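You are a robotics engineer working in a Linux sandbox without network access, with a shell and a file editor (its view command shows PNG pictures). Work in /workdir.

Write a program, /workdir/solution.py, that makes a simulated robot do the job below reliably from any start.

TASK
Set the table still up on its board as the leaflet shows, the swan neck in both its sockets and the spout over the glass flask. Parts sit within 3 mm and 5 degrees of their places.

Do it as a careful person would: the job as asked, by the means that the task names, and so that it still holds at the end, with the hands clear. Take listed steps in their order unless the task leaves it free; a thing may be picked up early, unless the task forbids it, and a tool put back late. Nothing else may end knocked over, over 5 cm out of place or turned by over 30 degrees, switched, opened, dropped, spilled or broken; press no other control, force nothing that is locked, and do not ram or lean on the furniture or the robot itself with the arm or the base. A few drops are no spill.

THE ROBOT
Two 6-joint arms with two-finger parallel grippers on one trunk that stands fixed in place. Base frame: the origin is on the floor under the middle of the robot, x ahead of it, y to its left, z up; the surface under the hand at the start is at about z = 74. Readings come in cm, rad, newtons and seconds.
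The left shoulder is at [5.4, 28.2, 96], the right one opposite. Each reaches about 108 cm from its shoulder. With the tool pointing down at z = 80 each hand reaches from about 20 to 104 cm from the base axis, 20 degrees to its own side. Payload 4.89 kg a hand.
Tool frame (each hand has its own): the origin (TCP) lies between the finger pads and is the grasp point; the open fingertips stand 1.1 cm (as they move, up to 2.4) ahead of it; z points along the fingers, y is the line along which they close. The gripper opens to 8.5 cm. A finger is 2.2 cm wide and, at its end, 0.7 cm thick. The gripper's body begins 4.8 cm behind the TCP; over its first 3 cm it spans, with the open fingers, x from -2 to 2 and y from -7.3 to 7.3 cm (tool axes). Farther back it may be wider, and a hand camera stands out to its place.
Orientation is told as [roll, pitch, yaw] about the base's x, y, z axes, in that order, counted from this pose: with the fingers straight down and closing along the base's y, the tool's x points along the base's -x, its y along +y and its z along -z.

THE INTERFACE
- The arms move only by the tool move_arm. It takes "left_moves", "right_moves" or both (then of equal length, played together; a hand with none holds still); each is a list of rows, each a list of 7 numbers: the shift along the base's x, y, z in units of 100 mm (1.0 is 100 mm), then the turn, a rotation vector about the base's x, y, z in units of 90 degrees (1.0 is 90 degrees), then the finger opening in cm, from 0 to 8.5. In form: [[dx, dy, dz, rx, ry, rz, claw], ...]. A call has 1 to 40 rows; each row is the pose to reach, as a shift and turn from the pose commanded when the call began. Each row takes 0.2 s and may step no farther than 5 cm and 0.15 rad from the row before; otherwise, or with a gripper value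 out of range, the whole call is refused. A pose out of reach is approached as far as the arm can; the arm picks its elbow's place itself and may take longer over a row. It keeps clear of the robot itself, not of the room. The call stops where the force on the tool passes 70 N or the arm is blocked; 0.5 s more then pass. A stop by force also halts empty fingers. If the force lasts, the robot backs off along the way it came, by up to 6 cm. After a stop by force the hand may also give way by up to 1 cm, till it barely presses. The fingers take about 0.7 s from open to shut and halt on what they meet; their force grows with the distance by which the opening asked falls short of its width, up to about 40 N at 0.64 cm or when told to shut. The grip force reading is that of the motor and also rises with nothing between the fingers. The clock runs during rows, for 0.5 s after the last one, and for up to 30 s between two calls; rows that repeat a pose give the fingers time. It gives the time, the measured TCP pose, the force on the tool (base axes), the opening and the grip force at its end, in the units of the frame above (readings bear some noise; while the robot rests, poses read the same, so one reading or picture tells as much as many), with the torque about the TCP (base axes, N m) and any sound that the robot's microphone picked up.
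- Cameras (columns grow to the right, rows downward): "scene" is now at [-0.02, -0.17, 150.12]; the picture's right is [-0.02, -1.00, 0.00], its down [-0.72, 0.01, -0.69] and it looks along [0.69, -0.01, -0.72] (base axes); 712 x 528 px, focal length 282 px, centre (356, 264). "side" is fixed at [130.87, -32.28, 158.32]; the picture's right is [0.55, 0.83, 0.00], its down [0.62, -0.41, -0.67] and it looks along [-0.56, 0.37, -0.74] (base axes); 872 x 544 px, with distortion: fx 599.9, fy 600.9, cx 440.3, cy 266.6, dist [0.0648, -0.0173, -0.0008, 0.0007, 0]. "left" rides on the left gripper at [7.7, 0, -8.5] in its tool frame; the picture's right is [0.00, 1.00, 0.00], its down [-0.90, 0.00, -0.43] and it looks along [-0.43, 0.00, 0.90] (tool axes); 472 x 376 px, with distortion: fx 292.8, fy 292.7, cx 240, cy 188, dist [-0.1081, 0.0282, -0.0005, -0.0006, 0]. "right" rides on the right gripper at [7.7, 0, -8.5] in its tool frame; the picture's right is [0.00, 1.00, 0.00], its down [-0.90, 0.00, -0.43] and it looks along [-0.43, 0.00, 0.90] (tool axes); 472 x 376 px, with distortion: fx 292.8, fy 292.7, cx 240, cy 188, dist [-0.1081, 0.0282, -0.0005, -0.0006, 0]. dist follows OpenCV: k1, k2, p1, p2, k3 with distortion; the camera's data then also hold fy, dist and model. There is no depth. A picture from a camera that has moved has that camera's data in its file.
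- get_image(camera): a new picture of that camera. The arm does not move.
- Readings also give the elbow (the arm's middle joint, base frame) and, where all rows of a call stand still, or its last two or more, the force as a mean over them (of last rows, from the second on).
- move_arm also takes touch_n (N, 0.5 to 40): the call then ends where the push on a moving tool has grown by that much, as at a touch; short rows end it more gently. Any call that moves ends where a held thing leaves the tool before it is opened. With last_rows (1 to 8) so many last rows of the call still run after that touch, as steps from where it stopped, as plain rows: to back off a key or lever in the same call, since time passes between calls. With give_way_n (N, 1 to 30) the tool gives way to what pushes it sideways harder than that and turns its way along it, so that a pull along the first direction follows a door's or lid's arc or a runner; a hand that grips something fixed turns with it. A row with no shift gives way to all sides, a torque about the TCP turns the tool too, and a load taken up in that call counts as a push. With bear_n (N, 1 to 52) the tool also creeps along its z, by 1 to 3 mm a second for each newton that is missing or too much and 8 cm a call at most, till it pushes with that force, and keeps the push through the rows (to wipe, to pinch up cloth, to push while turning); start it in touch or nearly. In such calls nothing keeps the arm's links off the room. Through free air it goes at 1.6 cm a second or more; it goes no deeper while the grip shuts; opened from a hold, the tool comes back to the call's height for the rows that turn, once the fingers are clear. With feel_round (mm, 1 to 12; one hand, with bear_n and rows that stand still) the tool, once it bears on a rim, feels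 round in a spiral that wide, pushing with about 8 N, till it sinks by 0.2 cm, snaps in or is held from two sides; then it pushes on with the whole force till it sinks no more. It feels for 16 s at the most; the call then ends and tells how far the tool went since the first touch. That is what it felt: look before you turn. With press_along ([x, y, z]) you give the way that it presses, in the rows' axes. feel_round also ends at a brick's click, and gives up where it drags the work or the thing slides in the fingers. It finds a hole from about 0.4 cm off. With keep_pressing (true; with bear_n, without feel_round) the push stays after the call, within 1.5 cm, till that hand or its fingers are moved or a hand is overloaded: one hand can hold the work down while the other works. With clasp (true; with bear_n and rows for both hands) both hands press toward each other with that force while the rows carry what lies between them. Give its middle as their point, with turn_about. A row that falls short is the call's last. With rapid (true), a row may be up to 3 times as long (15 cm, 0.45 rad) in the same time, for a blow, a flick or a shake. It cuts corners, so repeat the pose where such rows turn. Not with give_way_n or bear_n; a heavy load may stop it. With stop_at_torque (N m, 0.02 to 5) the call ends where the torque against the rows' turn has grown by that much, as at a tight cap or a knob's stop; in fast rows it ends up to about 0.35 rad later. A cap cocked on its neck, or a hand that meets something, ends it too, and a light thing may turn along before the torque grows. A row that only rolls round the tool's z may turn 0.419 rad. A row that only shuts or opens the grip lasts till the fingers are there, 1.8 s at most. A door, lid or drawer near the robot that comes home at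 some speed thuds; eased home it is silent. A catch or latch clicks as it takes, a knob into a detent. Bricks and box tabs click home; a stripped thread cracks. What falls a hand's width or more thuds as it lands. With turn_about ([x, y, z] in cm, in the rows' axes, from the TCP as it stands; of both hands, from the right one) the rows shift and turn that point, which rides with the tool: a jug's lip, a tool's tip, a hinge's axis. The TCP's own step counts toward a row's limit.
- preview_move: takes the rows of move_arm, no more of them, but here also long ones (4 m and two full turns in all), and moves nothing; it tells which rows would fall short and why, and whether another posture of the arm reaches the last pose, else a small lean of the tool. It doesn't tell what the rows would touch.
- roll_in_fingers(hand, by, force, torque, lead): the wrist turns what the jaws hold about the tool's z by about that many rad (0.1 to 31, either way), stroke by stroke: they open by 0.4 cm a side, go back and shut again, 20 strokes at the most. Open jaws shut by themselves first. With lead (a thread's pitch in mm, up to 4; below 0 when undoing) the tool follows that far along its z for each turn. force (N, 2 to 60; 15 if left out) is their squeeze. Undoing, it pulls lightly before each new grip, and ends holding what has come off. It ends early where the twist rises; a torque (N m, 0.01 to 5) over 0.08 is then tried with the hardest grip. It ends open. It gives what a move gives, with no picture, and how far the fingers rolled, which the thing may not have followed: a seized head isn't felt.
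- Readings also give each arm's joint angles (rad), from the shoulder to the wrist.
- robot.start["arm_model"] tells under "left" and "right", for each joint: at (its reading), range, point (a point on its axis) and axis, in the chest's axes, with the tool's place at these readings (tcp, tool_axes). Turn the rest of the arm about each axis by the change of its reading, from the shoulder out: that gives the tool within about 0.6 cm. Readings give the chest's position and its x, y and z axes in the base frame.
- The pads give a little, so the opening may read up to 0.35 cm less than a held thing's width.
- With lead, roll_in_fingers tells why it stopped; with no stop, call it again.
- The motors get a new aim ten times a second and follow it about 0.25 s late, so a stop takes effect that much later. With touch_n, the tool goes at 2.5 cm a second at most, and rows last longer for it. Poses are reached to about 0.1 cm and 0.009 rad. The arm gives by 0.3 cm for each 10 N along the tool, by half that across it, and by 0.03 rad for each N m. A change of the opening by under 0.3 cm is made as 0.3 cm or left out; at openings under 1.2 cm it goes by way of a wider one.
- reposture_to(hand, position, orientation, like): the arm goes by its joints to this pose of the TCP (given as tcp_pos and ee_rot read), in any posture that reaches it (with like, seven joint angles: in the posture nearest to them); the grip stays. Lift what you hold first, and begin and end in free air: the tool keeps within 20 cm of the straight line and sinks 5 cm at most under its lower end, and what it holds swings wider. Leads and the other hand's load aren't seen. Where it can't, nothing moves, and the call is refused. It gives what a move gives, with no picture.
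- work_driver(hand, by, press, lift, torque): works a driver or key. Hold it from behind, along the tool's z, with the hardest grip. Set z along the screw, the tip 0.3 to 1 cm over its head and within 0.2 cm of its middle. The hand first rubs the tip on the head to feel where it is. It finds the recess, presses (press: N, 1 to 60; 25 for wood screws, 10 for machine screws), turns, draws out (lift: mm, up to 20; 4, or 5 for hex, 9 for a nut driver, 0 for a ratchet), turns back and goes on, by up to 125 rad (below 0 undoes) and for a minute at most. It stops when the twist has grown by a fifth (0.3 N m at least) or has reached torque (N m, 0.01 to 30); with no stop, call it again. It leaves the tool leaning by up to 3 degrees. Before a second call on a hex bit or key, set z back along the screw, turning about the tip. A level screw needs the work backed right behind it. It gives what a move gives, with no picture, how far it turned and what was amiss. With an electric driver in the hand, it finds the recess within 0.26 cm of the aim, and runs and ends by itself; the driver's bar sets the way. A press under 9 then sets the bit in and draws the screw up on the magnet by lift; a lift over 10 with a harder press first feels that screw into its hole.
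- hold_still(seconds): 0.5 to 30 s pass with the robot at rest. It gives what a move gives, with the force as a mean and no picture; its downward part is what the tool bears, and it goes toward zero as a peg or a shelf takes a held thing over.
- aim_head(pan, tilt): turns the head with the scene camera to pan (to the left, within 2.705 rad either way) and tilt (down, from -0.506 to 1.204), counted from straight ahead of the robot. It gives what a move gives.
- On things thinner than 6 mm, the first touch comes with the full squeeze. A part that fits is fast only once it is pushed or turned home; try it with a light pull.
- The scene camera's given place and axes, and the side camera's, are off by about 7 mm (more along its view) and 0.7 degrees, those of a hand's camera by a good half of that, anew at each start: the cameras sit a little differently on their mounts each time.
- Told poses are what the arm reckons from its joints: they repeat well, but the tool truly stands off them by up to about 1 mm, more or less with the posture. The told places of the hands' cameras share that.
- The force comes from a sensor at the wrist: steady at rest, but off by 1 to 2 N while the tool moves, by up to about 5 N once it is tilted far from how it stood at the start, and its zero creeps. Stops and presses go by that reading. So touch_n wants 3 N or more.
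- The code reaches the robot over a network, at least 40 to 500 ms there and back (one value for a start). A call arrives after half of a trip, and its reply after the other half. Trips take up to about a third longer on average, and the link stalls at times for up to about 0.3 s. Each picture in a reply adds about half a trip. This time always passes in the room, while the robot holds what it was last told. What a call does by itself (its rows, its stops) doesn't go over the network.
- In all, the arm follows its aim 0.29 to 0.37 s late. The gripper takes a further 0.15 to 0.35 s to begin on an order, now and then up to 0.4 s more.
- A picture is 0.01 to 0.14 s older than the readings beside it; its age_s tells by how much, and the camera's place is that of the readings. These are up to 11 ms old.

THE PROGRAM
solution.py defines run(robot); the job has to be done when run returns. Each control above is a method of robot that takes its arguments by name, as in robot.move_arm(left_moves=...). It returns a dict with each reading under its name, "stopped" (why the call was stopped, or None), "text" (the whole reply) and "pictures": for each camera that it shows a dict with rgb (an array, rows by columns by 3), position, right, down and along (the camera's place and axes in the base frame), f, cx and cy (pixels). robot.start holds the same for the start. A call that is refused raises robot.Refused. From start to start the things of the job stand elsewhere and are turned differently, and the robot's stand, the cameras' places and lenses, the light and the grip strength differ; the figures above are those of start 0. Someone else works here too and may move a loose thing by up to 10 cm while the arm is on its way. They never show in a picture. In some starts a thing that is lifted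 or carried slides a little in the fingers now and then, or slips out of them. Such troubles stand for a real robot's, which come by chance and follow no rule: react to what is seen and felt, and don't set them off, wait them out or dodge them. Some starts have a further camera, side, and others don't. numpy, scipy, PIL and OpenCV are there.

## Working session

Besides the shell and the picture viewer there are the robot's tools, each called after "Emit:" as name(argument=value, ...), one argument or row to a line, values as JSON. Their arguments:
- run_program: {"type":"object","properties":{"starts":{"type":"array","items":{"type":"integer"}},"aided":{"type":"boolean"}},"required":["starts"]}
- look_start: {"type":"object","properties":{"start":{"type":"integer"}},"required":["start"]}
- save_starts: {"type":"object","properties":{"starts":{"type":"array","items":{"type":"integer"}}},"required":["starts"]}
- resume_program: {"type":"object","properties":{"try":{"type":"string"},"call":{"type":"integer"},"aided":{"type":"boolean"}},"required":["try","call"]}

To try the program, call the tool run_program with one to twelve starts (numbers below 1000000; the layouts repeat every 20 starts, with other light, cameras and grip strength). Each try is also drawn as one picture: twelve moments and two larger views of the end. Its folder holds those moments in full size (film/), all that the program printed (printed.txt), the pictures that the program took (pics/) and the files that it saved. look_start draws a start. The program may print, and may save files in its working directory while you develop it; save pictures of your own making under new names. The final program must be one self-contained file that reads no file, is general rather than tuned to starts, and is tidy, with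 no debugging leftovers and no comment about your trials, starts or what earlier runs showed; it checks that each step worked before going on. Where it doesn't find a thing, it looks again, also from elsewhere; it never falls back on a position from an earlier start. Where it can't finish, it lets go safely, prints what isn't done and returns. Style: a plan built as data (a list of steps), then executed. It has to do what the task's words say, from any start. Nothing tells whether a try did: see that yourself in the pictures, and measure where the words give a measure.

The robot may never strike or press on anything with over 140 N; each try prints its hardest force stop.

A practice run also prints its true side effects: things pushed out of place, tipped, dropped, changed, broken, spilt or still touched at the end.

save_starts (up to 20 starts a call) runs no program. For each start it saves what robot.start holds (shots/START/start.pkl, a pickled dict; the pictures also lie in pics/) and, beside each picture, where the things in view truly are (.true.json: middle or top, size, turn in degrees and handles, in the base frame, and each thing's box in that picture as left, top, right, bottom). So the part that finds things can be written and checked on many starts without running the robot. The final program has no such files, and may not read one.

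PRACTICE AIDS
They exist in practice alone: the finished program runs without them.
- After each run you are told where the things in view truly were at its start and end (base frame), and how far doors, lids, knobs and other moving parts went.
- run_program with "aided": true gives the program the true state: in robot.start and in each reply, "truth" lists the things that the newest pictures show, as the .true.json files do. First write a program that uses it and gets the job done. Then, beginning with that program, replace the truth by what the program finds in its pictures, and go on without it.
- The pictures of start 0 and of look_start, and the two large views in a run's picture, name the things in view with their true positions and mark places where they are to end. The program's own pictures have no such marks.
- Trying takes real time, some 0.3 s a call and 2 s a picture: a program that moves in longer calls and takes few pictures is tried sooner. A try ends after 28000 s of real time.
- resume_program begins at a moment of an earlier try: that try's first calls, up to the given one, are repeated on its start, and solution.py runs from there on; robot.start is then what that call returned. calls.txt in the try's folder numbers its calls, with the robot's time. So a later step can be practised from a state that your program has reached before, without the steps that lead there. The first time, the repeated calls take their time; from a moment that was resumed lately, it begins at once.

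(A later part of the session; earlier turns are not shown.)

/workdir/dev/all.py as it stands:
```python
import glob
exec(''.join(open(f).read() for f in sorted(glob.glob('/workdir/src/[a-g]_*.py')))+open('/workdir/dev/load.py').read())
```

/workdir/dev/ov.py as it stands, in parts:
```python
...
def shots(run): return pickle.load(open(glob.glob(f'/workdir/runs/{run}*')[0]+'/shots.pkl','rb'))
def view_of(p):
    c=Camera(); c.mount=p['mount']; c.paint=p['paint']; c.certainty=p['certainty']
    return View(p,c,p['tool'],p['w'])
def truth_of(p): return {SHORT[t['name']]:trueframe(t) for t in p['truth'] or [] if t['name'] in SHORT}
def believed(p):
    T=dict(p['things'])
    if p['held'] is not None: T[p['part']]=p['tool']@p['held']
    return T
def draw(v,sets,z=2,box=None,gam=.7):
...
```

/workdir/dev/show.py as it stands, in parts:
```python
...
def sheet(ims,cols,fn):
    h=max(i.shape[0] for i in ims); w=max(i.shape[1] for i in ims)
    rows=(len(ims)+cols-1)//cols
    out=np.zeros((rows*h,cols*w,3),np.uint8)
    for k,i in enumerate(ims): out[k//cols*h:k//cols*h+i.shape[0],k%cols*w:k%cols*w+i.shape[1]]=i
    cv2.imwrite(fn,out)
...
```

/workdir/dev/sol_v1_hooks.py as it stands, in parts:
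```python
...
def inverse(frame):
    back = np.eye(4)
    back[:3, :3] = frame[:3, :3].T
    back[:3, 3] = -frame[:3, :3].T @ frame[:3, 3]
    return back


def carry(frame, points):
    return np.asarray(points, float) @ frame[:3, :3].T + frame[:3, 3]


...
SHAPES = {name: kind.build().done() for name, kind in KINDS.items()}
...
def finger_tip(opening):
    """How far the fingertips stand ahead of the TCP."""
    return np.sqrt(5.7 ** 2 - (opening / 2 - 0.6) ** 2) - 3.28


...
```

Emit:
run_program(
  starts=[0,2,3,4,5,6,7,8],
  aided=true,
)

```text
start 0: the program ran to its end; ended at 219 s after 101 calls; force stops 0; side effects: alembic trivet is still touched; picture: runs/011_start0/film.png
truly, at the start (base frame, cm): still board middle [83.9, -11.2, 79.1], turned -172.0 degrees; spirit burner middle [55.8, 27.7, 75.7], turned 12.0 degrees; iron trivet middle [82.4, 22.3, 76.2], turned 114.0 degrees; copper boiler middle [65.4, 26.0, 77.5], turned -87.0 degrees; brass sieve middle [61.2, 6.7, 75.7], turned 71.0 degrees; copper column middle [86.4, 39.4, 76.5], turned -179.0 degrees; onion dome middle [59.2, -10.6, 76.9], turned -7.0 degrees; copper cooler middle [60.5, -29.0, 78.5], turned 102.0 degrees; swan neck pipe middle [91.3, -33.7, 80.2], turned -75.0 degrees; glass flask middle [74.9, -28.1, 76.5], turned -103.0 degrees; leaflet middle [106.4, 22.4, 87.3], turned -103.0 degrees; pipe rest middle [91.3, -33.7, 77.7], turned -75.0 degrees
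truly, at the end (base frame, cm): still board middle [83.9, -11.2, 79.1], turned -172.0 degrees; spirit burner middle [91.9, -10.1, 77.5], turned 6.0 degrees; iron trivet middle [92.0, -10.0, 80.1], turned 68.0 degrees; copper boiler middle [65.4, 26.0, 77.5], turned -87.0 degrees; brass sieve middle [61.2, 6.7, 75.7], turned 71.0 degrees; copper column middle [86.4, 39.4, 76.5], turned -179.0 degrees; onion dome middle [59.2, -10.6, 76.9], turned -7.0 degrees; copper cooler middle [60.5, -29.0, 78.5], turned 102.0 degrees; swan neck pipe middle [91.3, -33.7, 80.2], turned -75.0 degrees; glass flask middle [74.9, -28.1, 76.5], turned -103.0 degrees; pipe rest middle [91.3, -33.7, 77.7], turned -75.0 degrees; leaflet middle [106.4, 22.4, 87.3], turned -103.0 degrees
trouble at call 100 the trivet does not go in
highs ['bur0.25', 'bur0.30', 'bur0.22', 'tri0.53', 'tri0.48', 'tri0.46']
final bur 0.08, tri 1.91 t1, boi 45.09, sie 36.64, col 51.14, dom 36.21, fla 15.59, coo 27.22 y-86, nec 27.43 y97

start 2: the program ran to its end; ended at 188 s after 89 calls; force stops 0; side effects: alembic trivet is still touched; picture: runs/011_start2/film.png
truly, at the start (base frame, cm): still board middle [83.7, -4.0, 79.1], turned -169.0 degrees; spirit burner middle [54.0, 1.0, 75.7], turned -69.0 degrees; iron trivet middle [72.1, 18.7, 76.2], turned 120.0 degrees; copper boiler middle [49.8, 34.6, 77.5], turned -43.0 degrees; brass sieve middle [59.3, 22.2, 75.7], turned -25.0 degrees; copper column middle [69.9, 32.7, 76.5], turned -3.0 degrees; onion dome middle [56.0, 11.7, 76.9], turned -84.0 degrees; copper cooler middle [52.5, -11.9, 78.5], turned 119.0 degrees; swan neck pipe middle [77.6, -28.7, 80.2], turned -97.0 degrees; glass flask middle [53.8, -24.4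, 76.5], turned -133.0 degrees; pipe rest middle [77.6, -28.7, 77.7], turned -97.0 degrees; leaflet middle [95.7, 32.9, 87.3], turned -102.0 degrees
truly, at the end (base frame, cm): still board middle [83.7, -4.0, 79.1], turned -169.0 degrees; spirit burner middle [91.5, -2.4, 77.5], turned -73.0 degrees; iron trivet middle [91.6, -2.4, 80.0], turned 68.0 degrees; copper boiler middle [49.8, 34.6, 77.5], turned -43.0 degrees; brass sieve middle [59.3, 22.2, 75.7], turned -25.0 degrees; copper column middle [69.9, 32.7, 76.5], turned -3.0 degrees; onion dome middle [56.0, 11.7, 76.9], turned -84.0 degrees; copper cooler middle [52.5, -11.9, 78.5], turned 119.0 degrees; swan neck pipe middle [77.6, -28.7, 80.2], turned -97.0 degrees; glass flask middle [53.8, -24.4, 76.5], turned -133.0 degrees; pipe rest middle [77.6, -28.7, 77.7], turned -97.0 degrees; leaflet middle [95.7, 32.9, 87.3], turned -102.0 degrees
trouble at call 88 the trivet does not go in
highs ['tri0.67', 'tri0.71', 'tri0.48']
final bur 0.09, tri 1.90 y-3 t1, boi 56.13, sie 42.10, col 42.93, dom 41.37, fla 26.52, coo 27.93 y-72, nec 29.72 y72

start 3: the program ran to its end; ended at 192 s after 89 calls; force stops 0; side effects: alembic trivet is still touched; picture: runs/011_start3/film.png
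truly, at the start (base frame, cm): still board middle [76.3, 4.4, 79.1], turned 1.0 degrees; spirit burner middle [51.3, 13.2, 75.7], turned 155.0 degrees; iron trivet middle [74.6, 23.5, 76.2], turned -166.0 degrees; copper boiler middle [55.0, 46.9, 77.5], turned 151.0 degrees; brass sieve middle [51.0, 33.5, 75.7], turned 18.0 degrees; copper column middle [75.9, 49.0, 76.5], turned 7.0 degrees; onion dome middle [56.2, -30.0, 76.9], turned -138.0 degrees; copper cooler middle [61.9, -18.8, 78.5], turned 161.0 degrees; swan neck pipe middle [77.4, -27.3, 80.2], turned -61.0 degrees; glass flask middle [60.1, -6.9, 76.5], turned -28.0 degrees; leaflet middle [98.5, 36.1, 87.3], turned -84.0 degrees; pipe rest middle [77.4, -27.3, 77.7], turned -61.0 degrees
truly, at the end (base frame, cm): still board middle [76.3, 4.4, 79.1], turned 1.0 degrees; spirit burner middle [68.3, 4.3, 77.5], turned 155.0 degrees; iron trivet middle [68.5, 4.3, 80.0], turned 124.0 degrees; copper boiler middle [55.0, 46.9, 77.5], turned 151.0 degrees; brass sieve middle [51.0, 33.5, 75.7], turned 18.0 degrees; copper column middle [75.9, 49.0, 76.5], turned 7.0 degrees; onion dome middle [56.2, -30.0, 76.9], turned -138.0 degrees; copper cooler middle [61.9, -18.8, 78.5], turned 161.0 degrees; swan neck pipe middle [77.4, -27.3, 80.2], turned -61.0 degrees; glass flask middle [60.1, -6.9, 76.5], turned -28.0 degrees; pipe rest middle [77.4, -27.3, 77.7], turned -61.0 degrees
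trouble at call 88 the trivet does not go in
highs ['tri0.70', 'tri0.73', 'tri0.71']
final bur 0.04, tri 1.91 y3 t1, boi 45.03, sie 35.74, col 46.86, dom 39.58, fla 29.58, coo 30.75 y160, nec 34.81 y-62

start 4: the program ran to its end; ended at 341 s after 162 calls; force stops 0; side effects: alembic column is still touched; picture: runs/011_start4/film.png
truly, at the start (base frame, cm): still board middle [81.1, -3.3, 79.1], turned -167.0 degrees; spirit burner middle [58.9, 5.4, 75.7], turned -84.0 degrees; iron trivet middle [79.5, 26.2, 76.2], turned 1.0 degrees; copper boiler middle [60.5, 34.5, 77.5], turned -73.0 degrees; brass sieve middle [49.0, 18.1, 75.7], turned -178.0 degrees; copper column middle [74.9, 46.8, 76.5], turned -162.0 degrees; onion dome middle [58.2, 16.1, 76.9], turned 126.0 degrees; copper cooler middle [56.1, -21.2, 78.5], turned -144.0 degrees; swan neck pipe middle [81.4, -25.6, 80.2], turned -90.0 degrees; glass flask middle [59.5, -41.1, 76.5], turned 52.0 degrees; pipe rest middle [81.4, -25.6, 77.7], turned -90.0 degrees
truly, at the end (base frame, cm): still board middle [81.1, -3.3, 79.1], turned -167.0 degrees; spirit burner middle [89.0, -1.5, 77.5], turned -86.0 degrees; iron trivet middle [88.8, -1.6, 78.0], turned -47.0 degrees; copper boiler middle [88.8, -1.5, 83.2], turned -105.0 degrees; brass sieve middle [88.8, -1.5, 86.8], turned 166.0 degrees; copper column middle [88.7, -1.5, 90.8], turned 151.0 degrees; onion dome middle [58.2, 16.1, 76.9], turned 126.0 degrees; copper cooler middle [56.1, -21.2, 78.5], turned -144.0 degrees; swan neck pipe middle [81.4, -25.6, 80.2], turned -90.0 degrees; glass flask middle [59.5, -41.1, 76.5], turned 52.0 degrees; pipe rest middle [81.4, -25.6, 77.7], turned -90.0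 degrees; leaflet middle [99.0, 35.1, 87.3], turned -93.0 degrees
trouble at call 161 the column does not go in
highs ['col0.86', 'col0.68', 'col0.66']
final bur 0.11, tri 0.14, boi 0.09, sie 0.09, col 2.61, dom 38.71, fla 37.01, coo 25.70 y23, nec 26.75 y77

start 5: the program ran to its end; ended at 191 s after 89 calls; force stops 0; side effects: alembic trivet is still touched; picture: runs/011_start5/film.png
truly, at the start (base frame, cm): still board middle [92.0, -12.3, 79.1], turned -171.0 degrees; spirit burner middle [65.7, 24.7, 75.7], turned -177.0 degrees; iron trivet middle [77.2, 10.2, 76.2], turned -150.0 degrees; copper boiler middle [56.6, 12.6, 77.5], turned -64.0 degrees; brass sieve middle [65.4, -8.0, 75.7], turned 87.0 degrees; copper column middle [76.0, 31.4, 76.5], turned 98.0 degrees; onion dome middle [53.1, -1.5, 76.9], turned 165.0 degrees; copper cooler middle [55.2, -20.9, 78.5], turned -112.0 degrees; swan neck pipe middle [75.2, -41.4, 80.2], turned -119.0 degrees; glass flask middle [63.4, -42.9, 76.5], turned 163.0 degrees; pipe rest middle [75.2, -41.4, 77.7], turned -119.0 degrees; leaflet middle [101.1, 23.8, 87.3], turned -92.0 degrees
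truly, at the end (base frame, cm): still board middle [92.0, -12.3, 79.1], turned -171.0 degrees; spirit burner middle [99.9, -11.0, 77.5], turned -153.0 degrees; iron trivet middle [100.2, -11.1, 80.0], turned -175.0 degrees; copper boiler middle [56.6, 12.6, 77.5], turned -64.0 degrees; brass sieve middle [65.4, -8.0, 75.7], turned 87.0 degrees; copper column middle [76.0, 31.4, 76.5], turned 98.0 degrees; onion dome middle [53.1, -1.5, 76.9], turned 165.0 degrees; copper cooler middle [55.2, -20.9, 78.5], turned -112.0 degrees; swan neck pipe middle [75.2, -41.4, 80.2], turned -119.0 degrees; glass flask middle [63.4, -42.9, 76.5], turned 163.0 degrees; pipe rest middle [75.2, -41.4, 77.7], turned -119.0 degrees; leaflet middle [101.1, 23.8, 87.3], turned -92.0 degrees
trouble at call 88 the trivet does not go in
highs ['tri0.63', 'tri0.66', 'tri0.64']
final bur 0.05, tri 1.92 y-4, boi 49.67, sie 36.37, col 50.10, dom 50.28, fla 33.94, coo 32.77 y59, nec 37.37 y52

start 6: the program ran to its end; ended at 478 s after 237 calls; force stops 0; side effects: none; picture: runs/011_start6/film.png
truly, at the start (base frame, cm): still board middle [78.9, 8.7, 79.1], turned -89.0 degrees; spirit burner middle [77.3, 47.3, 75.7], turned 153.0 degrees; iron trivet middle [78.5, 37.0, 76.2], turned 3.0 degrees; copper boiler middle [56.0, 48.7, 77.5], turned -59.0 degrees; brass sieve middle [50.1, 8.7, 75.7], turned -75.0 degrees; copper column middle [68.7, 47.7, 76.5], turned 22.0 degrees; onion dome middle [60.6, 14.2, 76.9], turned -151.0 degrees; copper cooler middle [66.3, -11.3, 78.5], turned -84.0 degrees; swan neck pipe middle [77.6, -19.5, 80.2], turned -112.0 degrees; glass flask middle [56.2, -15.8, 76.5], turned -66.0 degrees; pipe rest middle [77.6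, -19.5, 77.7], turned -112.0 degrees
truly, at the end (base frame, cm): still board middle [78.9, 8.7, 79.1], turned -89.0 degrees; spirit burner middle [78.7, 16.7, 77.5], turned 94.0 degrees; iron trivet middle [78.8, 16.7, 78.0], turned 31.0 degrees; copper boiler middle [78.8, 16.7, 83.2], turned -88.0 degrees; brass sieve middle [78.8, 16.6, 86.8], turned -74.0 degrees; copper column middle [78.9, 16.7, 88.2], turned -22.0 degrees; onion dome middle [78.8, 16.7, 92.6], turned -150.0 degrees; copper cooler middle [79.0, 2.0, 86.3], turned -89.0 degrees; swan neck pipe middle [78.9, 10.1, 94.4], turned -89.0 degrees; glass flask middle [79.0, -2.3, 78.3], turned 10.0 degrees
highs []
final bur 0.06, tri 0.04, boi 0.04, sie 0.11, col 0.14, dom 0.04, fla 0.09, coo 0.03, nec 0.10

start 7: the program ran to its end; ended at 444 s after 202 calls; force stops 0; side effects: alembic flask is still touched; alembic board is still touched; picture: runs/011_start7/film.png
truly, at the start (base frame, cm): still board middle [88.7, 4.5, 79.1], turned 20.0 degrees; spirit burner middle [66.1, 13.6, 75.7], turned -117.0 degrees; iron trivet middle [70.5, 25.0, 76.2], turned -21.0 degrees; copper boiler middle [71.4, 50.5, 77.5], turned 123.0 degrees; brass sieve middle [57.5, 42.4, 75.7], turned -132.0 degrees; copper column middle [91.4, 39.9, 76.5], turned 83.0 degrees; onion dome middle [61.2, -3.1, 76.9], turned 150.0 degrees; copper cooler middle [67.9, -30.2, 78.5], turned -139.0 degrees; swan neck pipe middle [87.1, -21.9, 80.2], turned -80.0 degrees; glass flask middle [57.8, 13.7, 76.5], turned -124.0 degrees; pipe rest middle [87.1, -21.9, 77.7], turned -80.0 degrees; leaflet middle [109.0, 40.8, 87.3], turned -93.0 degrees
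truly, at the end (base frame, cm): still board middle [88.5, 4.5, 79.1], turned 20.0 degrees; spirit burner middle [80.9, 1.7, 77.5], turned -126.0 degrees; iron trivet middle [80.9, 1.8, 78.0], turned 20.0 degrees; copper boiler middle [80.9, 1.8, 83.2], turned 83.0 degrees; brass sieve middle [81.0, 1.8, 86.8], turned 173.0 degrees; copper column middle [81.0, 1.8, 88.2], turned 43.0 degrees; onion dome middle [81.0, 1.8, 92.6], turned 155.0 degrees; copper cooler middle [67.9, -30.2, 78.5], turned -139.0 degrees; swan neck pipe middle [87.1, -21.9, 80.2], turned -80.0 degrees; glass flask middle [98.9, 8.3, 79.9], turned -104.0 degrees; pipe rest middle [87.1, -21.9, 77.7], turned -80.0 degrees; leaflet middle [109.0, 40.8, 87.3], turned -93.0 degrees
trouble at call 201 the flask does not go in
highs ['fla1.62', 'fla1.54', 'fla1.55']
final bur 0.10, tri 0.09, boi 0.09, sie 0.04, col 0.04, dom 0.04, fla 1.60, coo 43.38 y-159, nec 29.53 y-100

start 8: the program ran to its end; ended at 529 s after 233 calls; force stops 0; side effects: none; picture: runs/011_start8/film.png
truly, at the start (base frame, cm): still board middle [70.7, -8.7, 79.1], turned 6.0 degrees; spirit burner middle [58.5, 3.6, 75.7], turned 77.0 degrees; iron trivet middle [69.5, 25.5, 76.2], turned -124.0 degrees; copper boiler middle [56.5, 40.3, 77.5], turned 86.0 degrees; brass sieve middle [54.8, 17.9, 75.7], turned -128.0 degrees; copper column middle [68.8, 39.6, 76.5], turned 165.0 degrees; onion dome middle [46.7, -12.8, 76.9], turned -154.0 degrees; copper cooler middle [56.3, -34.1, 78.5], turned 81.0 degrees; swan neck pipe middle [66.6, -27.6, 80.2], turned -77.0 degrees; glass flask middle [47.0, -38.2, 76.5], turned 114.0 degrees; pipe rest middle [66.6, -27.6, 77.7], turned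 -77.0 degrees; leaflet middle [91.9, 30.8, 87.3], turned -100.0 degrees
truly, at the end (base frame, cm): still board middle [70.7, -8.7, 79.1], turned 6.0 degrees; spirit burner middle [62.7, -9.6, 77.5], turned 53.0 degrees; iron trivet middle [62.8, -9.6, 78.0], turned -114.0 degrees; copper boiler middle [62.8, -9.5, 83.2], turned 32.0 degrees; brass sieve middle [62.8, -9.6, 86.8], turned -122.0 degrees; copper column middle [62.8, -9.6, 88.2], turned 111.0 degrees; onion dome middle [62.7, -9.6, 92.6], turned -133.0 degrees; copper cooler middle [77.4, -8.0, 86.3], turned 6.0 degrees; swan neck pipe middle [69.2, -8.9, 94.4], turned 7.0 degrees; glass flask middle [81.7, -7.5, 78.3], turned 119.0 degrees
highs []
final bur 0.08, tri 0.08, boi 0.07, sie 0.08, col 0.08, dom 0.08, fla 0.08, coo 0.02, nec 0.04
```

```bash
cd /workdir && cat > dev/dig.sh <<'EOF'
# dig.sh RUN_startN part : digest of one part's log
awk -v p="$2" '/^==/{on=($2==p||p=="")} on' /workdir/runs/$1*/log.txt | grep -E "${3:-==|refind [0-9]|line_up [a-z]+ err|lower high|move (left|right)|TEXT|TROUBLE|NOTE}" | cut -c1-${4:-190}
EOF
for s in 0 2 3 5; do echo S$s; sh dev/dig.sh 011_start$s trivet; done; sh dev/dig.sh 011_start0 burner;  sh dev/dig.sh 011_start4 column; sh dev/dig.sh 011_start7 flask
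```

```text
S0
== trivet
   refind 0.11 trivet err [0.1, 0.01, -0.05] 0.1 [0.7, 0.74, 0.92, 492.0]
   refind 0.08 trivet err [0.07, 0.0, -0.08] 0.2 [0.7, 0.67, 0.96, 574.0]
   move right cost 3.0 tilt 21 True
   line_up trivet err [-0.11, -0.15, -0.05] -1.4 board err [0.03, 0.01, -0.0] 0.2
   lower high 0.53 xy [0.04, 0.06] turn [-0.003, 0.007, 0.004]
   line_up trivet err [-0.09, -0.01, -0.04] -0.8 board err [0.05, 0.03, 0.0] 0.3
   lower high 0.48 xy [-0.01, -0.04] turn [0.009, -0.001, -0.002]
   line_up trivet err [-0.07, 0.04, -0.04] -0.1 board err [0.05, 0.01, 0.0] 0.2
   lower high 0.46 xy [0.02, 0.02] turn [-0.0, -0.002, 0.004]
   TROUBLE the trivet does not go in
S2
== trivet
   refind 0.14 trivet err [0.01, -0.09, -0.03] 0.2 [0.7, 0.74, 0.98, 445.0]
   refind 0.15 trivet err [-0.03, -0.04, -0.02] 0.3 [0.67, 0.68, 0.95, 543.0]
   move right cost 1.5 tilt 15 True
   line_up trivet err [-0.21, 0.05, 0.15] 4.9 board err [0.01, 0.11, 0.04] -0.2
   lower high 0.67 xy [0.04, -0.02] turn [0.0, 0.001, -0.007]
   line_up trivet err [-0.08, 0.14, 0.13] 3.7 board err [0.01, 0.02, 0.04] -0.2
   lower high 0.71 xy [-0.01, 0.02] turn [-0.007, 0.002, -0.004]
   line_up trivet err [-0.13, 0.02, 0.18] 2.5 board err [0.02, -0.01, 0.04] -0.2
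   lower high 0.48 xy [-0.04, 0.03] turn [0.0, 0.003, 0.008]
   TROUBLE the trivet does not go in
S3
== trivet
   refind 0.06 trivet err [0.06, -0.04, -0.05] 0.0 [0.78, 0.72, 0.98, 416.0]
   refind 0.06 trivet err [0.06, -0.06, -0.05] 0.1 [0.77, 0.72, 0.98, 471.0]
   move left cost 1.0 tilt -0 True
   line_up trivet err [-0.1, -0.11, 0.24] -3.9 board err [0.06, -0.12, 0.06] -0.3
   lower high 0.70 xy [-0.02, -0.02] turn [0.0, -0.003, 0.005]
   line_up trivet err [-0.1, -0.06, 0.25] -3.8 board err [0.07, -0.09, 0.06] -0.3
   lower high 0.73 xy [-0.01, -0.01] turn [-0.004, 0.001, -0.001]
   line_up trivet err [-0.07, -0.07, 0.17] -3.3 board err [0.05, -0.1, 0.06] -0.2
   lower high 0.71 xy [0.07, 0.04] turn [0.004, 0.001, -0.002]
   TROUBLE the trivet does not go in
S5
== trivet
   refind 0.01 trivet err [0.05, -0.1, -0.04] -0.3 [0.75, 0.7, 0.98, 476.0]
   refind 0.03 trivet err [0.06, -0.09, -0.02] -0.2 [0.74, 0.65, 0.96, 565.0]
   move right cost 2.5 tilt 21 True
   line_up trivet err [-0.07, 0.03, 0.07] 4.7 board err [0.18, -0.1, 0.07] 0.6
   lower high 0.63 xy [-0.02, -0.06] turn [0.003, -0.002, 0.001]
   line_up trivet err [-0.11, 0.02, -0.01] 4.8 board err [0.17, -0.06, 0.07] 0.4
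   lower high 0.66 xy [-0.01, 0.01] turn [-0.001, 0.0, -0.002]
   line_up trivet err [-0.14, 0.01, 0.04] 4.0 board err [0.17, -0.05, 0.07] 0.4
   lower high 0.64 xy [0.02, 0.01] turn [-0.003, 0.002, 0.002]
   TROUBLE the trivet does not go in
== burner
   refind 0.05 burner err [0.1, 0.02, 0.0]  [0.6, 0.88, 0.99, 201.0]
   refind 0.08 burner err [0.06, 0.04, -0.0]  [0.57, 0.88, 0.93, 273.0]
   move right cost 1.0 tilt 15 True
   line_up burner err [-0.02, 0.04, 0.01]  board err [0.03, 0.02, 0.02] 0.3
   lower high 0.25 xy [0.02, 0.0] turn [-0.002, -0.001, 0.004]
   line_up burner err [-0.01, -0.04, 0.04]  board err [0.06, -0.01, 0.01] 0.3
   lower high 0.30 xy [-0.02, 0.02] turn [-0.002, -0.001, -0.004]
   line_up burner err [-0.02, -0.01, -0.01]  board err [0.04, 0.01, 0.0] 0.3
   lower high 0.22 xy [0.02, -0.01] turn [-0.0, 0.005, -0.004]
== column
   refind 0.09 column err [-0.01, -0.07, -0.0]  [0.53, 0.85, 0.72, 368.0]
   refind 0.12 column err [0.02, -0.07, 0.0]  [0.36, 0.88, 0.77, 413.0]
   move left cost 1.7 tilt 21 True
   line_up column err [0.18, -0.13, 0.02]  boiler err [-0.09, 0.02, 0.05] 
   lower high 0.86 xy [0.04, 0.01] turn [-0.006, 0.007, -0.004]
   line_up column err [0.24, -0.08, -0.0]  boiler err [0.14, -0.07, 0.05] 
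   lower high 0.68 xy [-0.03, 0.0] turn [-0.0, -0.006, 0.004]
   line_up column err [0.26, -0.09, -0.05]  boiler err [0.13, -0.07, 0.06] 
   lower high 0.66 xy [0.04, -0.03] turn [0.001, 0.003, -0.005]
   TROUBLE the column does not go in
== flask
   refind 0.21 flask err [0.02, -0.03, 0.01]  [0.53, 0.63, 0.87, 171.0]
   refind 0.11 flask err [0.1, -0.05, 0.01]  [0.66, 0.38, 0.73, 200.0]
   move left cost 2.6 tilt 27 True
   line_up flask err [0.07, 0.04, 0.0]  board err [-0.18, -0.03, 0.03] -0.2
   line_up flask err [0.11, 0.04, 0.03]  board err [0.1, 0.02, 0.03] -0.2
   lower high 1.62 xy [-0.01, 0.03] turn [0.005, -0.004, -0.004]
   line_up flask err [0.06, 0.01, 0.06]  board err [0.13, 0.04, 0.04] -0.2
   lower high 1.54 xy [-0.05, -0.03] turn [-0.006, 0.003, 0.0]
   line_up flask err [0.05, -0.01, 0.07]  board err [0.11, 0.04, 0.04] -0.2
   lower high 1.55 xy [-0.0, -0.01] turn [0.004, -0.002, 0.001]
   TROUBLE the flask does not go in
```

```bash
cd /workdir && for s in 3 5; do sh dev/dig.sh 011_start$s trivet 'TRUE' 250 | head -14 | sed -E 's/ t [0-9.]+//; s/M \[[^]]*\]//'; done; sh dev/dig.sh 011_start0 burner TRUE 250 | sed -E 's/ t [0-9.]+//; s/M \[[^]]*\]//' | head -14
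```

```text
60   look 22 approach TRUE [74.6, 23.5, 76.2] y-166 t0 z74.0
62   look 23 approach TRUE [74.6, 23.5, 76.2] y-166 t0 z74.0
65   look 24 take TRUE [74.6, 23.5, 76.2] y-166 t0 z74.0
68   look 25 take TRUE [74.8, 23.4, 76.2] y-167 t0 z74.0
69   move l 7 take [76.87, 19.53, 80.61] F [-0.2, 0.3, -2.2]  w 1.08 22.5  TRUE [74.8, 23.4, 78.2] y-167 t0 z75.9 inhand [-0.1, 4.4, 2.4]
70   move l 30 seat/travel [65.42, 1.12, 82.53] F [0.2, 0.4, -1.6]  w 1.04 23.3  TRUE [68.4, 4.3, 79.9] y125 t1 z77.6 inhand [0.0, 4.4, 2.6]
71   look 26 seat/line_up TRUE [68.4, 4.3, 79.9] y125 t1 z77.6 inhand [0.0, 4.4, 2.6]
72   move l 1 seat [65.42, 1.12, 82.55] F [0.0, 0.1, -1.1]  w 1.04 22.9  TRUE [68.4, 4.3, 79.9] y125 t1 z77.6 inhand [0.0, 4.4, 2.6]
73   move l 23 seat/lower [65.44, 1.1, 81.25] F [0.8, 0.4, -1.3]  w 0.99 23.2 stopped in row 15 (left hand): touch's line, as far along as the tool got TRUE [68.4, 4.3, 78.7] y125 t1 z76.4 inhand [0.0, 4.4, 2.5]
74   hold l 0 seat/lower [65.45, 1.1, 81.25] F [0.4, 0.4, -0.8]  w 0.99 22.9  TRUE [68.4, 4.3, 78.7] y125 t1 z76.4 inhand [0.0, 4.4, 2.5]
75   look 27 seat TRUE [68.4, 4.3, 78.7] y125 t1 z76.4 inhand [0.0, 4.4, 2.5]
76   move l 6 seat [65.42, 1.11, 82.54] F [0.0, 0.2, -1.7]  w 0.99 23.0  TRUE [68.4, 4.2, 80.0] y125 t1 z77.6 inhand [-0.1, 4.3, 2.5]
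77   look 28 seat/line_up TRUE [68.4, 4.2, 80.0] y125 t1 z77.6 inhand [-0.1, 4.3, 2.5]
78   move l 1 seat [65.4, 1.2, 82.58] F [0.1, 0.4, -1.5]  w 0.99 23.0  TRUE [68.4, 4.3, 80.0] y124 t1 z77.6 inhand [-0.0, 4.3, 2.5]
60   look 22 approach TRUE [77.2, 10.2, 76.2] y-150 t0 z74.0
62   look 23 approach TRUE [77.2, 10.2, 76.2] y-150 t0 z74.0
65   look 24 take TRUE [77.2, 10.2, 76.2] y-150 t0 z74.0
68   look 25 take TRUE [77.6, 10.0, 76.2] y-155 t0 z74.0
69   move r 7 take [78.44, 5.7, 80.72] F [0.3, 0.1, -2.4]  w 1.13 42.8  TRUE [77.7, 10.0, 78.2] y-155 t0 z75.9 inhand [0.6, 4.3, 2.5]
70   move r 28 seat/travel [99.51, -15.57, 82.61] F [0.6, -1.1, -2.7]  w 1.13 43.0  TRUE [100.2, -11.2, 80.1] y-175 t0 z77.8 inhand [0.6, 4.4, 2.5]
71   look 26 seat/line_up TRUE [100.2, -11.2, 80.1] y-175 t0 z77.8 inhand [0.6, 4.4, 2.5]
72   move r 1 seat [99.42, -15.53, 82.62] F [0.4, -0.4, -2.9]  w 1.13 43.5  TRUE [100.1, -11.2, 80.1] y-175 t0 z77.9 inhand [0.7, 4.4, 2.5]
73   move r 23 seat/lower [99.43, -15.53, 81.21] F [0.6, -0.8, -2.1]  w 1.13 43.3 stopped in row 16 (right hand): touch's line, as far along as the tool got TRUE [100.2, -11.2, 78.7] y-175 t0 z76.5 inhand [0.6, 4.4, 2.5]
74   hold r 0 seat/lower [99.44, -15.53, 81.24] F [0.9, -0.3, -2.8]  w 1.13 42.7  TRUE [100.2, -11.2, 78.7] y-175 t0 z76.5 inhand [0.6, 4.4, 2.5]
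75   look 27 seat TRUE [100.2, -11.2, 78.7] y-175 t0 z76.5 inhand [0.6, 4.4, 2.5]
76   move r 6 seat [99.45, -15.55, 82.61] F [-0.1, -0.2, -3.6]  w 1.13 42.8  TRUE [100.2, -11.2, 80.1] y-175 t0 z77.9 inhand [0.6, 4.4, 2.5]
77   look 28 seat/line_up TRUE [100.2, -11.2, 80.1] y-175 t0 z77.9 inhand [0.6, 4.4, 2.5]
78   move r 1 seat [99.38, -15.41, 82.59] F [-0.2, -0.3, -3.1]  w 1.13 42.7  TRUE [100.2, -11.1, 80.1] y-175 t0 z77.8 inhand [0.5, 4.4, 2.5]
39   look 15 approach TRUE [55.8, 27.7, 75.7] y12 t0 z74.0
41   look 16 approach TRUE [55.8, 27.7, 75.7] y12 t0 z74.0
44   look 17 take TRUE [55.8, 27.7, 75.7] y12 t0 z74.0
47   look 18 take TRUE [55.8, 27.7, 75.7] y12 t0 z74.0
48   move r 7 take [55.71, 27.63, 79.06] F [0.6, -0.5, -1.9]  w 4.36 40.1  TRUE [55.8, 27.7, 77.7] y12 t0 z76.0 inhand [0.2, 0.0, 1.3]
49   move r 36 seat/travel [91.74, -10.1, 80.9] F [0.6, -0.4, -1.1]  w 4.36 39.9  TRUE [91.9, -10.1, 79.5] y5 t0 z77.8 inhand [0.2, -0.1, 1.4]
50   look 19 seat/line_up TRUE [91.9, -10.1, 79.5] y5 t0 z77.8 inhand [0.2, -0.1, 1.4]
51   move r 1 seat [91.77, -10.02, 80.91] F [0.6, -0.9, -1.2]  w 4.36 39.3  TRUE [91.9, -10.0, 79.5] y5 t0 z77.8 inhand [0.2, -0.0, 1.4]
52   move r 23 seat/lower [91.74, -10.06, 79.15] F [-0.5, -1.0, -0.6]  w 4.36 39.8 stopped in row 19 (right hand): touch's line, as far along as the tool got TRUE [91.9, -10.0, 77.8] y6 t0 z76.1 inhand [0.2, -0.0, 1.3]
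53   hold r 0 seat/lower [91.74, -10.06, 79.16] F [-0.2, -1.0, -1.1]  w 4.36 40.0  TRUE [91.9, -10.0, 77.8] y6 t0 z76.1 inhand [0.2, -0.0, 1.4]
54   look 20 seat TRUE [91.9, -10.0, 77.8] y6 t0 z76.1 inhand [0.2, -0.0, 1.4]
55   move r 7 seat [91.76, -10.05, 80.93] F [0.1, -0.3, -1.5]  w 4.36 39.9  TRUE [91.9, -10.0, 79.5] y6 t0 z77.8 inhand [0.2, -0.0, 1.4]
56   look 21 seat/line_up TRUE [91.9, -10.0, 79.5] y6 t0 z77.8 inhand [0.2, -0.0, 1.4]
57   move r 1 seat [91.76, -10.05, 80.9] F [0.4, -0.5, -1.8]  w 4.36 39.5  TRUE [91.9, -10.0, 79.5] y5 t0 z77.8 inhand [0.2, -0.0, 1.4]
```

```bash
cd /workdir && sh dev/dig.sh 011_start4 column 'look' 250 | head -8; sh dev/dig.sh 011_start7 flask 'look' 250 | head -8; cat > /tmp/h.py <<'EOF'
exec(open('/workdir/dev/ov.py').read())
ims=[]
for run,i in (('011_start3',27),('011_start4',48),('011_start4',50),('011_start7',63)):
    S=shots(run); p=S[min(i,len(S)-1)]; v=view_of(p); print(p['tag'],p['part'])
    ims.append(draw(v,[(believed(p),(0,0,255))],2.2,(0 if i==27 else 60,60,350 if i==27 else 410,350)))
sheet(ims,2,'dev/a.png')
EOF
python /tmp/h.py
```

```text
133   look 45 approach TRUE [74.9, 46.8, 76.5] y-162 t0 z74.0
135   look 46 approach TRUE [74.9, 46.8, 76.5] y-162 t0 z74.0
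138   look 47 take TRUE [74.9, 46.8, 76.5] y-162 t0 z74.0
141   look 48 take TRUE [74.9, 46.7, 76.5] y-162 t0 z74.0
144   look 49 seat/line_up TRUE [88.7, -1.5, 90.7] y151 t0 z88.2 inhand [0.8, -0.0, 1.5]
148   look 50 seat TRUE [88.7, -1.5, 89.1] y151 t1 z86.6 inhand [0.8, -0.1, 1.5]
150   look 51 seat/line_up TRUE [88.6, -1.5, 90.7] y151 t1 z88.2 inhand [0.8, -0.1, 1.5]
154   look 52 seat TRUE [88.7, -1.5, 89.0] y152 t0 z86.4 inhand [0.7, -0.1, 1.4]
171   look 60 approach TRUE [57.8, 13.7, 76.5] y-124 t0 z74.0
173   look 61 approach TRUE [57.8, 13.7, 76.5] y-124 t0 z74.0
176   look 62 take TRUE [57.8, 13.7, 76.5] y-124 t0 z74.0
179   look 63 take TRUE [57.8, 13.7, 76.5] y-124 t0 z74.0
182   look 64 seat/line_up TRUE [99.3, 8.4, 79.8] y-105 t0 z77.3 inhand [1.3, -0.0, 3.6]
184   look 65 seat/line_up TRUE [98.9, 8.3, 79.9] y-104 t0 z77.4 inhand [1.3, 0.0, 3.6]
188   look 66 seat TRUE [98.9, 8.3, 79.9] y-104 t0 z77.4 inhand [1.3, 0.0, 3.6]
190   look 67 seat/line_up TRUE [98.9, 8.3, 79.9] y-104 t0 z77.4 inhand [1.3, 0.0, 3.6]
seat trivet
take column
seat column
take flask
```

View /workdir/dev/a.png

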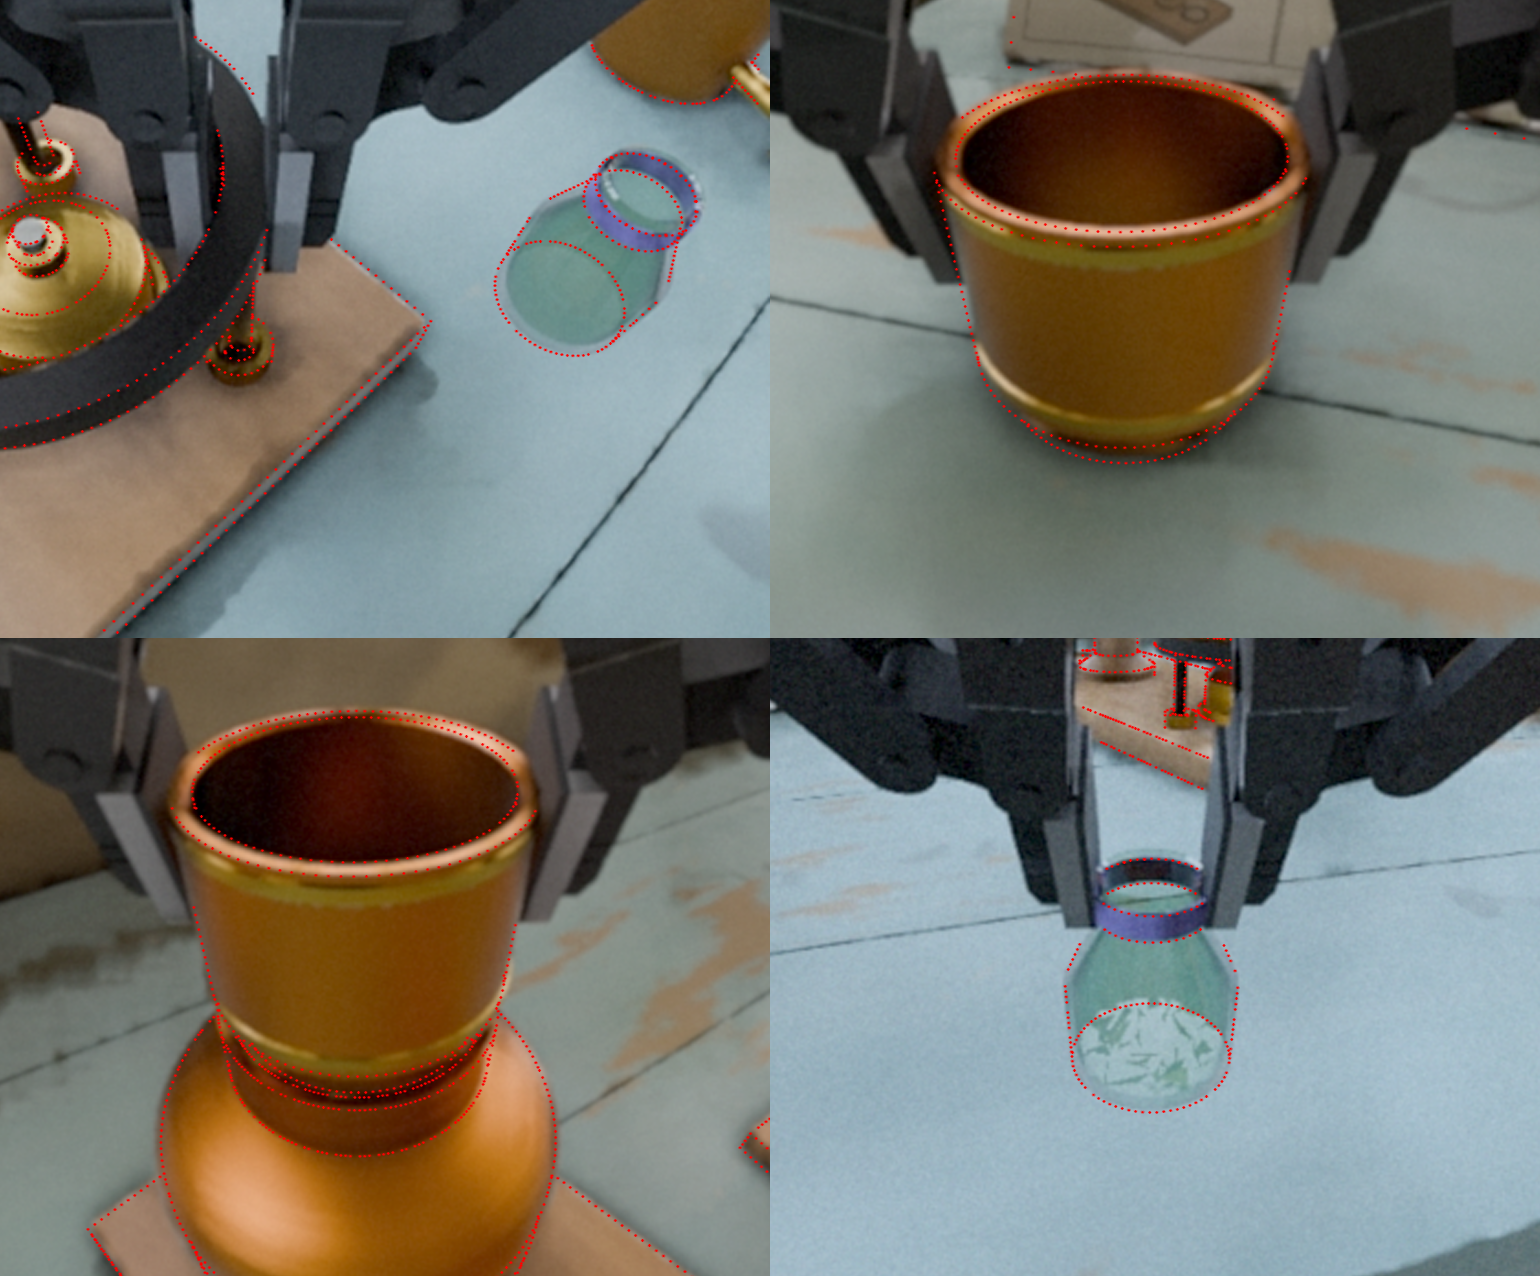

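```bash
cd /workdir && sh dev/dig.sh 011_start4 column 'seat/lower' 150 | head -4; sh dev/dig.sh 011_start7 flask 'seat' 150 | sed -n 1,9p; sed -n '145,148p' runs/011_start4/calls.txt | cut -c1-120; cat > solution.py <<'EOF'
import numpy as np
def run(robot):
    s=robot.start
    h=max(('left','right'),key=lambda h:s[h+'_grip_force'])
    w=0
    def rd(tag):
        o=robot.hold_still(seconds=1.0)
        print(tag,o[h+'_tcp_pos'],o[h+'_wrist_force'],o[h+'_torque'])
    rd('0'); rd('0')
    for i in range(5):
        robot.move_arm(**{h+'_moves':[[0,0,-0.01,0,0,0,0]]}); rd('press')
    robot.move_arm(**{h+'_moves':[[0,0,0.15,0,0,0,0]]}); rd('free'); rd('free')
EOF
```

```text
146   move l 27 seat/lower t 318.9 [88.92, -1.53, 90.66] F [0.3, -1.0, -0.4] M [0.12, 0.09, 0.01] w 5.8 24.7 stopped in row 18 (left hand): touch's li
147   hold l 0 seat/lower t 320.0 [88.91, -1.54, 90.77] F [0.0, -1.3, -0.3] M [0.16, 0.04, 0.02] w 5.8 24.6  TRUE [88.7, -1.5, 89.1] y151 t1 z86.6 inh
152   move l 27 seat/lower t 328.0 [88.89, -1.55, 90.58] F [-0.1, -1.6, -1.7] M [0.11, -0.1, 0.04] w 5.8 24.4 stopped in row 19 (left hand): touch's l
153   hold l 0 seat/lower t 329.2 [88.89, -1.54, 90.6] F [0.0, -1.4, -1.7] M [0.09, -0.07, 0.03] w 5.8 24.6  TRUE [88.7, -1.5, 89.0] y152 t0 z86.4 inh
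181   move l 35 seat/travel t 420.8 [98.82, 8.36, 83.55] F [0.2, 0.7, 0.2] M [-0.14, 0.1, 0.01] w 2.27 20.6  TRUE [99.3, 8.4, 79.8] y-105 t0 z77.3 inh
182   look 64 seat/line_up TRUE [99.3, 8.4, 79.8] y-105 t0 z77.3 inhand [1.3, -0.0, 3.6]
183   move l 5 seat t 423.5 [98.43, 8.23, 83.67] F [6.2, 1.8, 0.4] M [-0.19, 0.12, 0.06] w 2.27 20.8  TRUE [98.9, 8.3, 79.9] y-104 t0 z77.4 inhand [1.
184   look 65 seat/line_up TRUE [98.9, 8.3, 79.9] y-104 t0 z77.4 inhand [1.3, 0.0, 3.6]
185   move l 1 seat t 425.4 [98.42, 8.23, 83.67] F [6.0, 1.8, 0.7] M [-0.2, 0.14, 0.05] w 2.27 20.9  TRUE [98.9, 8.3, 79.9] y-104 t0 z77.4 inhand [1.3
186   move l 19 seat/lower t 427.2 [98.42, 8.21, 83.67] F [3.8, 1.6, 0.2] M [-0.17, 0.12, 0.02] w 2.27 21.1 stopped in row 5 (left hand): touch's line
187   hold l 0 seat/lower t 428.6 [98.4, 8.2, 83.7] F [3.0, 1.3, 0.1] M [-0.15, 0.11, 0.02] w 2.27 20.8  TRUE [98.9, 8.3, 79.9] y-104 t0 z77.4 inhand 
188   look 66 seat TRUE [98.9, 8.3, 79.9] y-104 t0 z77.4 inhand [1.3, 0.0, 3.6]
189   move l 1 seat t 430.3 [98.39, 8.2, 83.7] F [4.2, 1.5, 0.9] M [-0.16, 0.15, 0.04] w 2.27 20.5  TRUE [98.9, 8.3, 79.9] y-104 t0 z77.4 inhand [1.3,
145 314.8 s move_arm
146 318.9 s move_arm
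147 320.0 s hold_still
148 320.1 s get_image
```

Emit:
resume_program(
  try="011_start4",
  call=147,
)

```text
start 4: the program ran to its end; ended at 340 s after 15 calls; force stops 0; side effects: alembic column is still touched; picture: runs/012_start4/film.png
truly, at the start (base frame, cm): still board middle [81.1, -3.3, 79.1], turned -167.0 degrees; spirit burner middle [58.9, 5.4, 75.7], turned -84.0 degrees; iron trivet middle [79.5, 26.2, 76.2], turned 1.0 degrees; copper boiler middle [60.5, 34.5, 77.5], turned -73.0 degrees; brass sieve middle [49.0, 18.1, 75.7], turned -178.0 degrees; copper column middle [74.9, 46.8, 76.5], turned -162.0 degrees; onion dome middle [58.2, 16.1, 76.9], turned 126.0 degrees; copper cooler middle [56.1, -21.2, 78.5], turned -144.0 degrees; swan neck pipe middle [81.4, -25.6, 80.2], turned -90.0 degrees; glass flask middle [59.5, -41.1, 76.5], turned 52.0 degrees; pipe rest middle [81.4, -25.6, 77.7], turned -90.0 degrees
truly, at the end (base frame, cm): still board middle [81.1, -3.3, 79.1], turned -167.0 degrees; spirit burner middle [88.9, -1.5, 77.5], turned -86.0 degrees; iron trivet middle [88.8, -1.6, 78.0], turned -47.0 degrees; copper boiler middle [88.8, -1.5, 83.2], turned -105.0 degrees; brass sieve middle [88.8, -1.5, 86.8], turned 166.0 degrees; copper column middle [88.7, -1.5, 90.1], turned 151.0 degrees; onion dome middle [58.2, 16.1, 76.9], turned 126.0 degrees; copper cooler middle [56.1, -21.2, 78.5], turned -144.0 degrees; swan neck pipe middle [81.4, -25.6, 80.2], turned -90.0 degrees; glass flask middle [59.5, -41.1, 76.5], turned 52.0 degrees; pipe rest middle [81.4, -25.6, 77.7], turned -90.0 degrees; leaflet middle [99.0, 35.1, 87.3], turned -93.0 degrees
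0 [88.88, -1.52, 90.77] [0.4, -1.2, -0.8] [0.14, 0.07, 0.01]
0 [88.88, -1.52, 90.77] [0.3, -1.2, -0.4] [0.15, 0.08, 0.01]
press [88.92, -1.52, 90.65] [0.4, -1.2, -0.5] [0.11, 0.03, 0.02]
press [88.9, -1.53, 90.64] [1.9, -1.9, 2.6] [0.15, 0.06, 0.03]
press [88.9, -1.53, 90.62] [2.4, -2.0, 2.2] [0.13, 0.11, 0.02]
press [88.9, -1.53, 90.38] [0.7, -1.4, -1.1] [0.16, 0.09, 0.01]
press [88.91, -1.54, 90.28] [-0.1, -0.7, -1.3] [0.05, -0.02, 0.0]
free [88.85, -1.55, 91.76] [0.4, -1.2, -1.7] [0.1, 0.04, 0.0]
free [88.85, -1.56, 91.76] [0.1, -1.5, -1.6] [0.15, 0.0, 0.03]
```

Emit:
resume_program(
  try="011_start3",
  call=74,
)

```text
start 3: the program ran to its end; ended at 194 s after 15 calls; force stops 0; side effects: alembic trivet is still touched; picture: runs/013_start3/film.png
truly, at the start (base frame, cm): still board middle [76.3, 4.4, 79.1], turned 1.0 degrees; spirit burner middle [51.3, 13.2, 75.7], turned 155.0 degrees; iron trivet middle [74.6, 23.5, 76.2], turned -166.0 degrees; copper boiler middle [55.0, 46.9, 77.5], turned 151.0 degrees; brass sieve middle [51.0, 33.5, 75.7], turned 18.0 degrees; copper column middle [75.9, 49.0, 76.5], turned 7.0 degrees; onion dome middle [56.2, -30.0, 76.9], turned -138.0 degrees; copper cooler middle [61.9, -18.8, 78.5], turned 161.0 degrees; swan neck pipe middle [77.4, -27.3, 80.2], turned -61.0 degrees; glass flask middle [60.1, -6.9, 76.5], turned -28.0 degrees; leaflet middle [98.5, 36.1, 87.3], turned -84.0 degrees; pipe rest middle [77.4, -27.3, 77.7], turned -61.0 degrees
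truly, at the end (base frame, cm): still board middle [76.3, 4.4, 79.1], turned 1.0 degrees; spirit burner middle [68.3, 4.3, 77.5], turned 155.0 degrees; iron trivet middle [68.4, 4.3, 79.7], turned 125.0 degrees; copper boiler middle [55.0, 46.9, 77.5], turned 151.0 degrees; brass sieve middle [51.0, 33.5, 75.7], turned 18.0 degrees; copper column middle [75.9, 49.0, 76.5], turned 7.0 degrees; onion dome middle [56.2, -30.0, 76.9], turned -138.0 degrees; copper cooler middle [61.9, -18.8, 78.5], turned 161.0 degrees; swan neck pipe middle [77.4, -27.3, 80.2], turned -61.0 degrees; glass flask middle [60.1, -6.9, 76.5], turned -28.0 degrees; pipe rest middle [77.4, -27.3, 77.7], turned -61.0 degrees
0 [65.43, 1.12, 81.24] [0.5, 0.3, -0.7] [0.0, 0.02, -0.01]
0 [65.44, 1.12, 81.24] [0.6, 0.4, -0.5] [-0.01, 0.01, 0.0]
press [65.44, 1.12, 81.24] [0.4, 0.2, 0.1] [-0.01, 0.02, -0.01]
press [65.44, 1.12, 81.24] [0.1, 0.2, 3.1] [0.02, 0.04, 0.0]
press [65.45, 1.12, 81.24] [-0.1, 0.6, 5.1] [-0.02, 0.11, 0.0]
press [65.45, 1.1, 81.23] [-0.9, 0.6, 6.9] [0.01, 0.08, 0.01]
press [65.46, 1.07, 81.22] [-1.5, 0.4, 8.6] [0.02, 0.03, 0.0]
free [65.42, 1.16, 82.25] [0.4, 0.5, -1.8] [-0.1, 0.12, 0.0]
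free [65.42, 1.16, 82.25] [0.0, 0.3, -1.9] [-0.09, 0.07, 0.0]
```

```bash
cd /workdir && cat > /tmp/h.py <<'EOF'
exec(open('/workdir/dev/ov.py').read())
S=shots('011_start7'); ims=[draw(view_of(S[i]),[],1.6) for i in (64,65)]
sheet(ims,2,'dev/a.png')
p=S[65]; T=truth_of(p); print(T.keys()); B=T['board']
print(np.round(inverse(B)@p['tool'],2))
fork=SHAPES['board'].points; fork=fork[(fork[:,2]>8.3)]
L=carry(inverse(p['tool'])@B,fork); print(np.round(L[np.argsort(-fork[:,2])[:60:10]],2), finger_tip(p['w']))
EOF
python /tmp/h.py
```

```text
dict_keys(['board', 'burner', 'trivet', 'boiler', 'sieve', 'column', 'dome', 'cooler', 'neck', 'flask', 'rest', 'leaflet'])
[[-8.600e-01  2.600e-01  4.400e-01  1.061e+01]
 [ 2.400e-01  9.600e-01 -1.100e-01  1.100e-01]
 [-4.600e-01  1.000e-02 -8.900e-01  9.670e+00]
 [ 0.000e+00  0.000e+00  0.000e+00  1.000e+00]]
[[ 1.6   0.27 -1.36]
 [ 1.56  0.29 -1.33]
 [ 1.55  0.36 -1.29]
 [ 1.08 -1.57 -1.04]
 [ 1.73  0.43 -1.33]
 [ 1.25 -1.42 -1.05]] 2.3948370020644645
```

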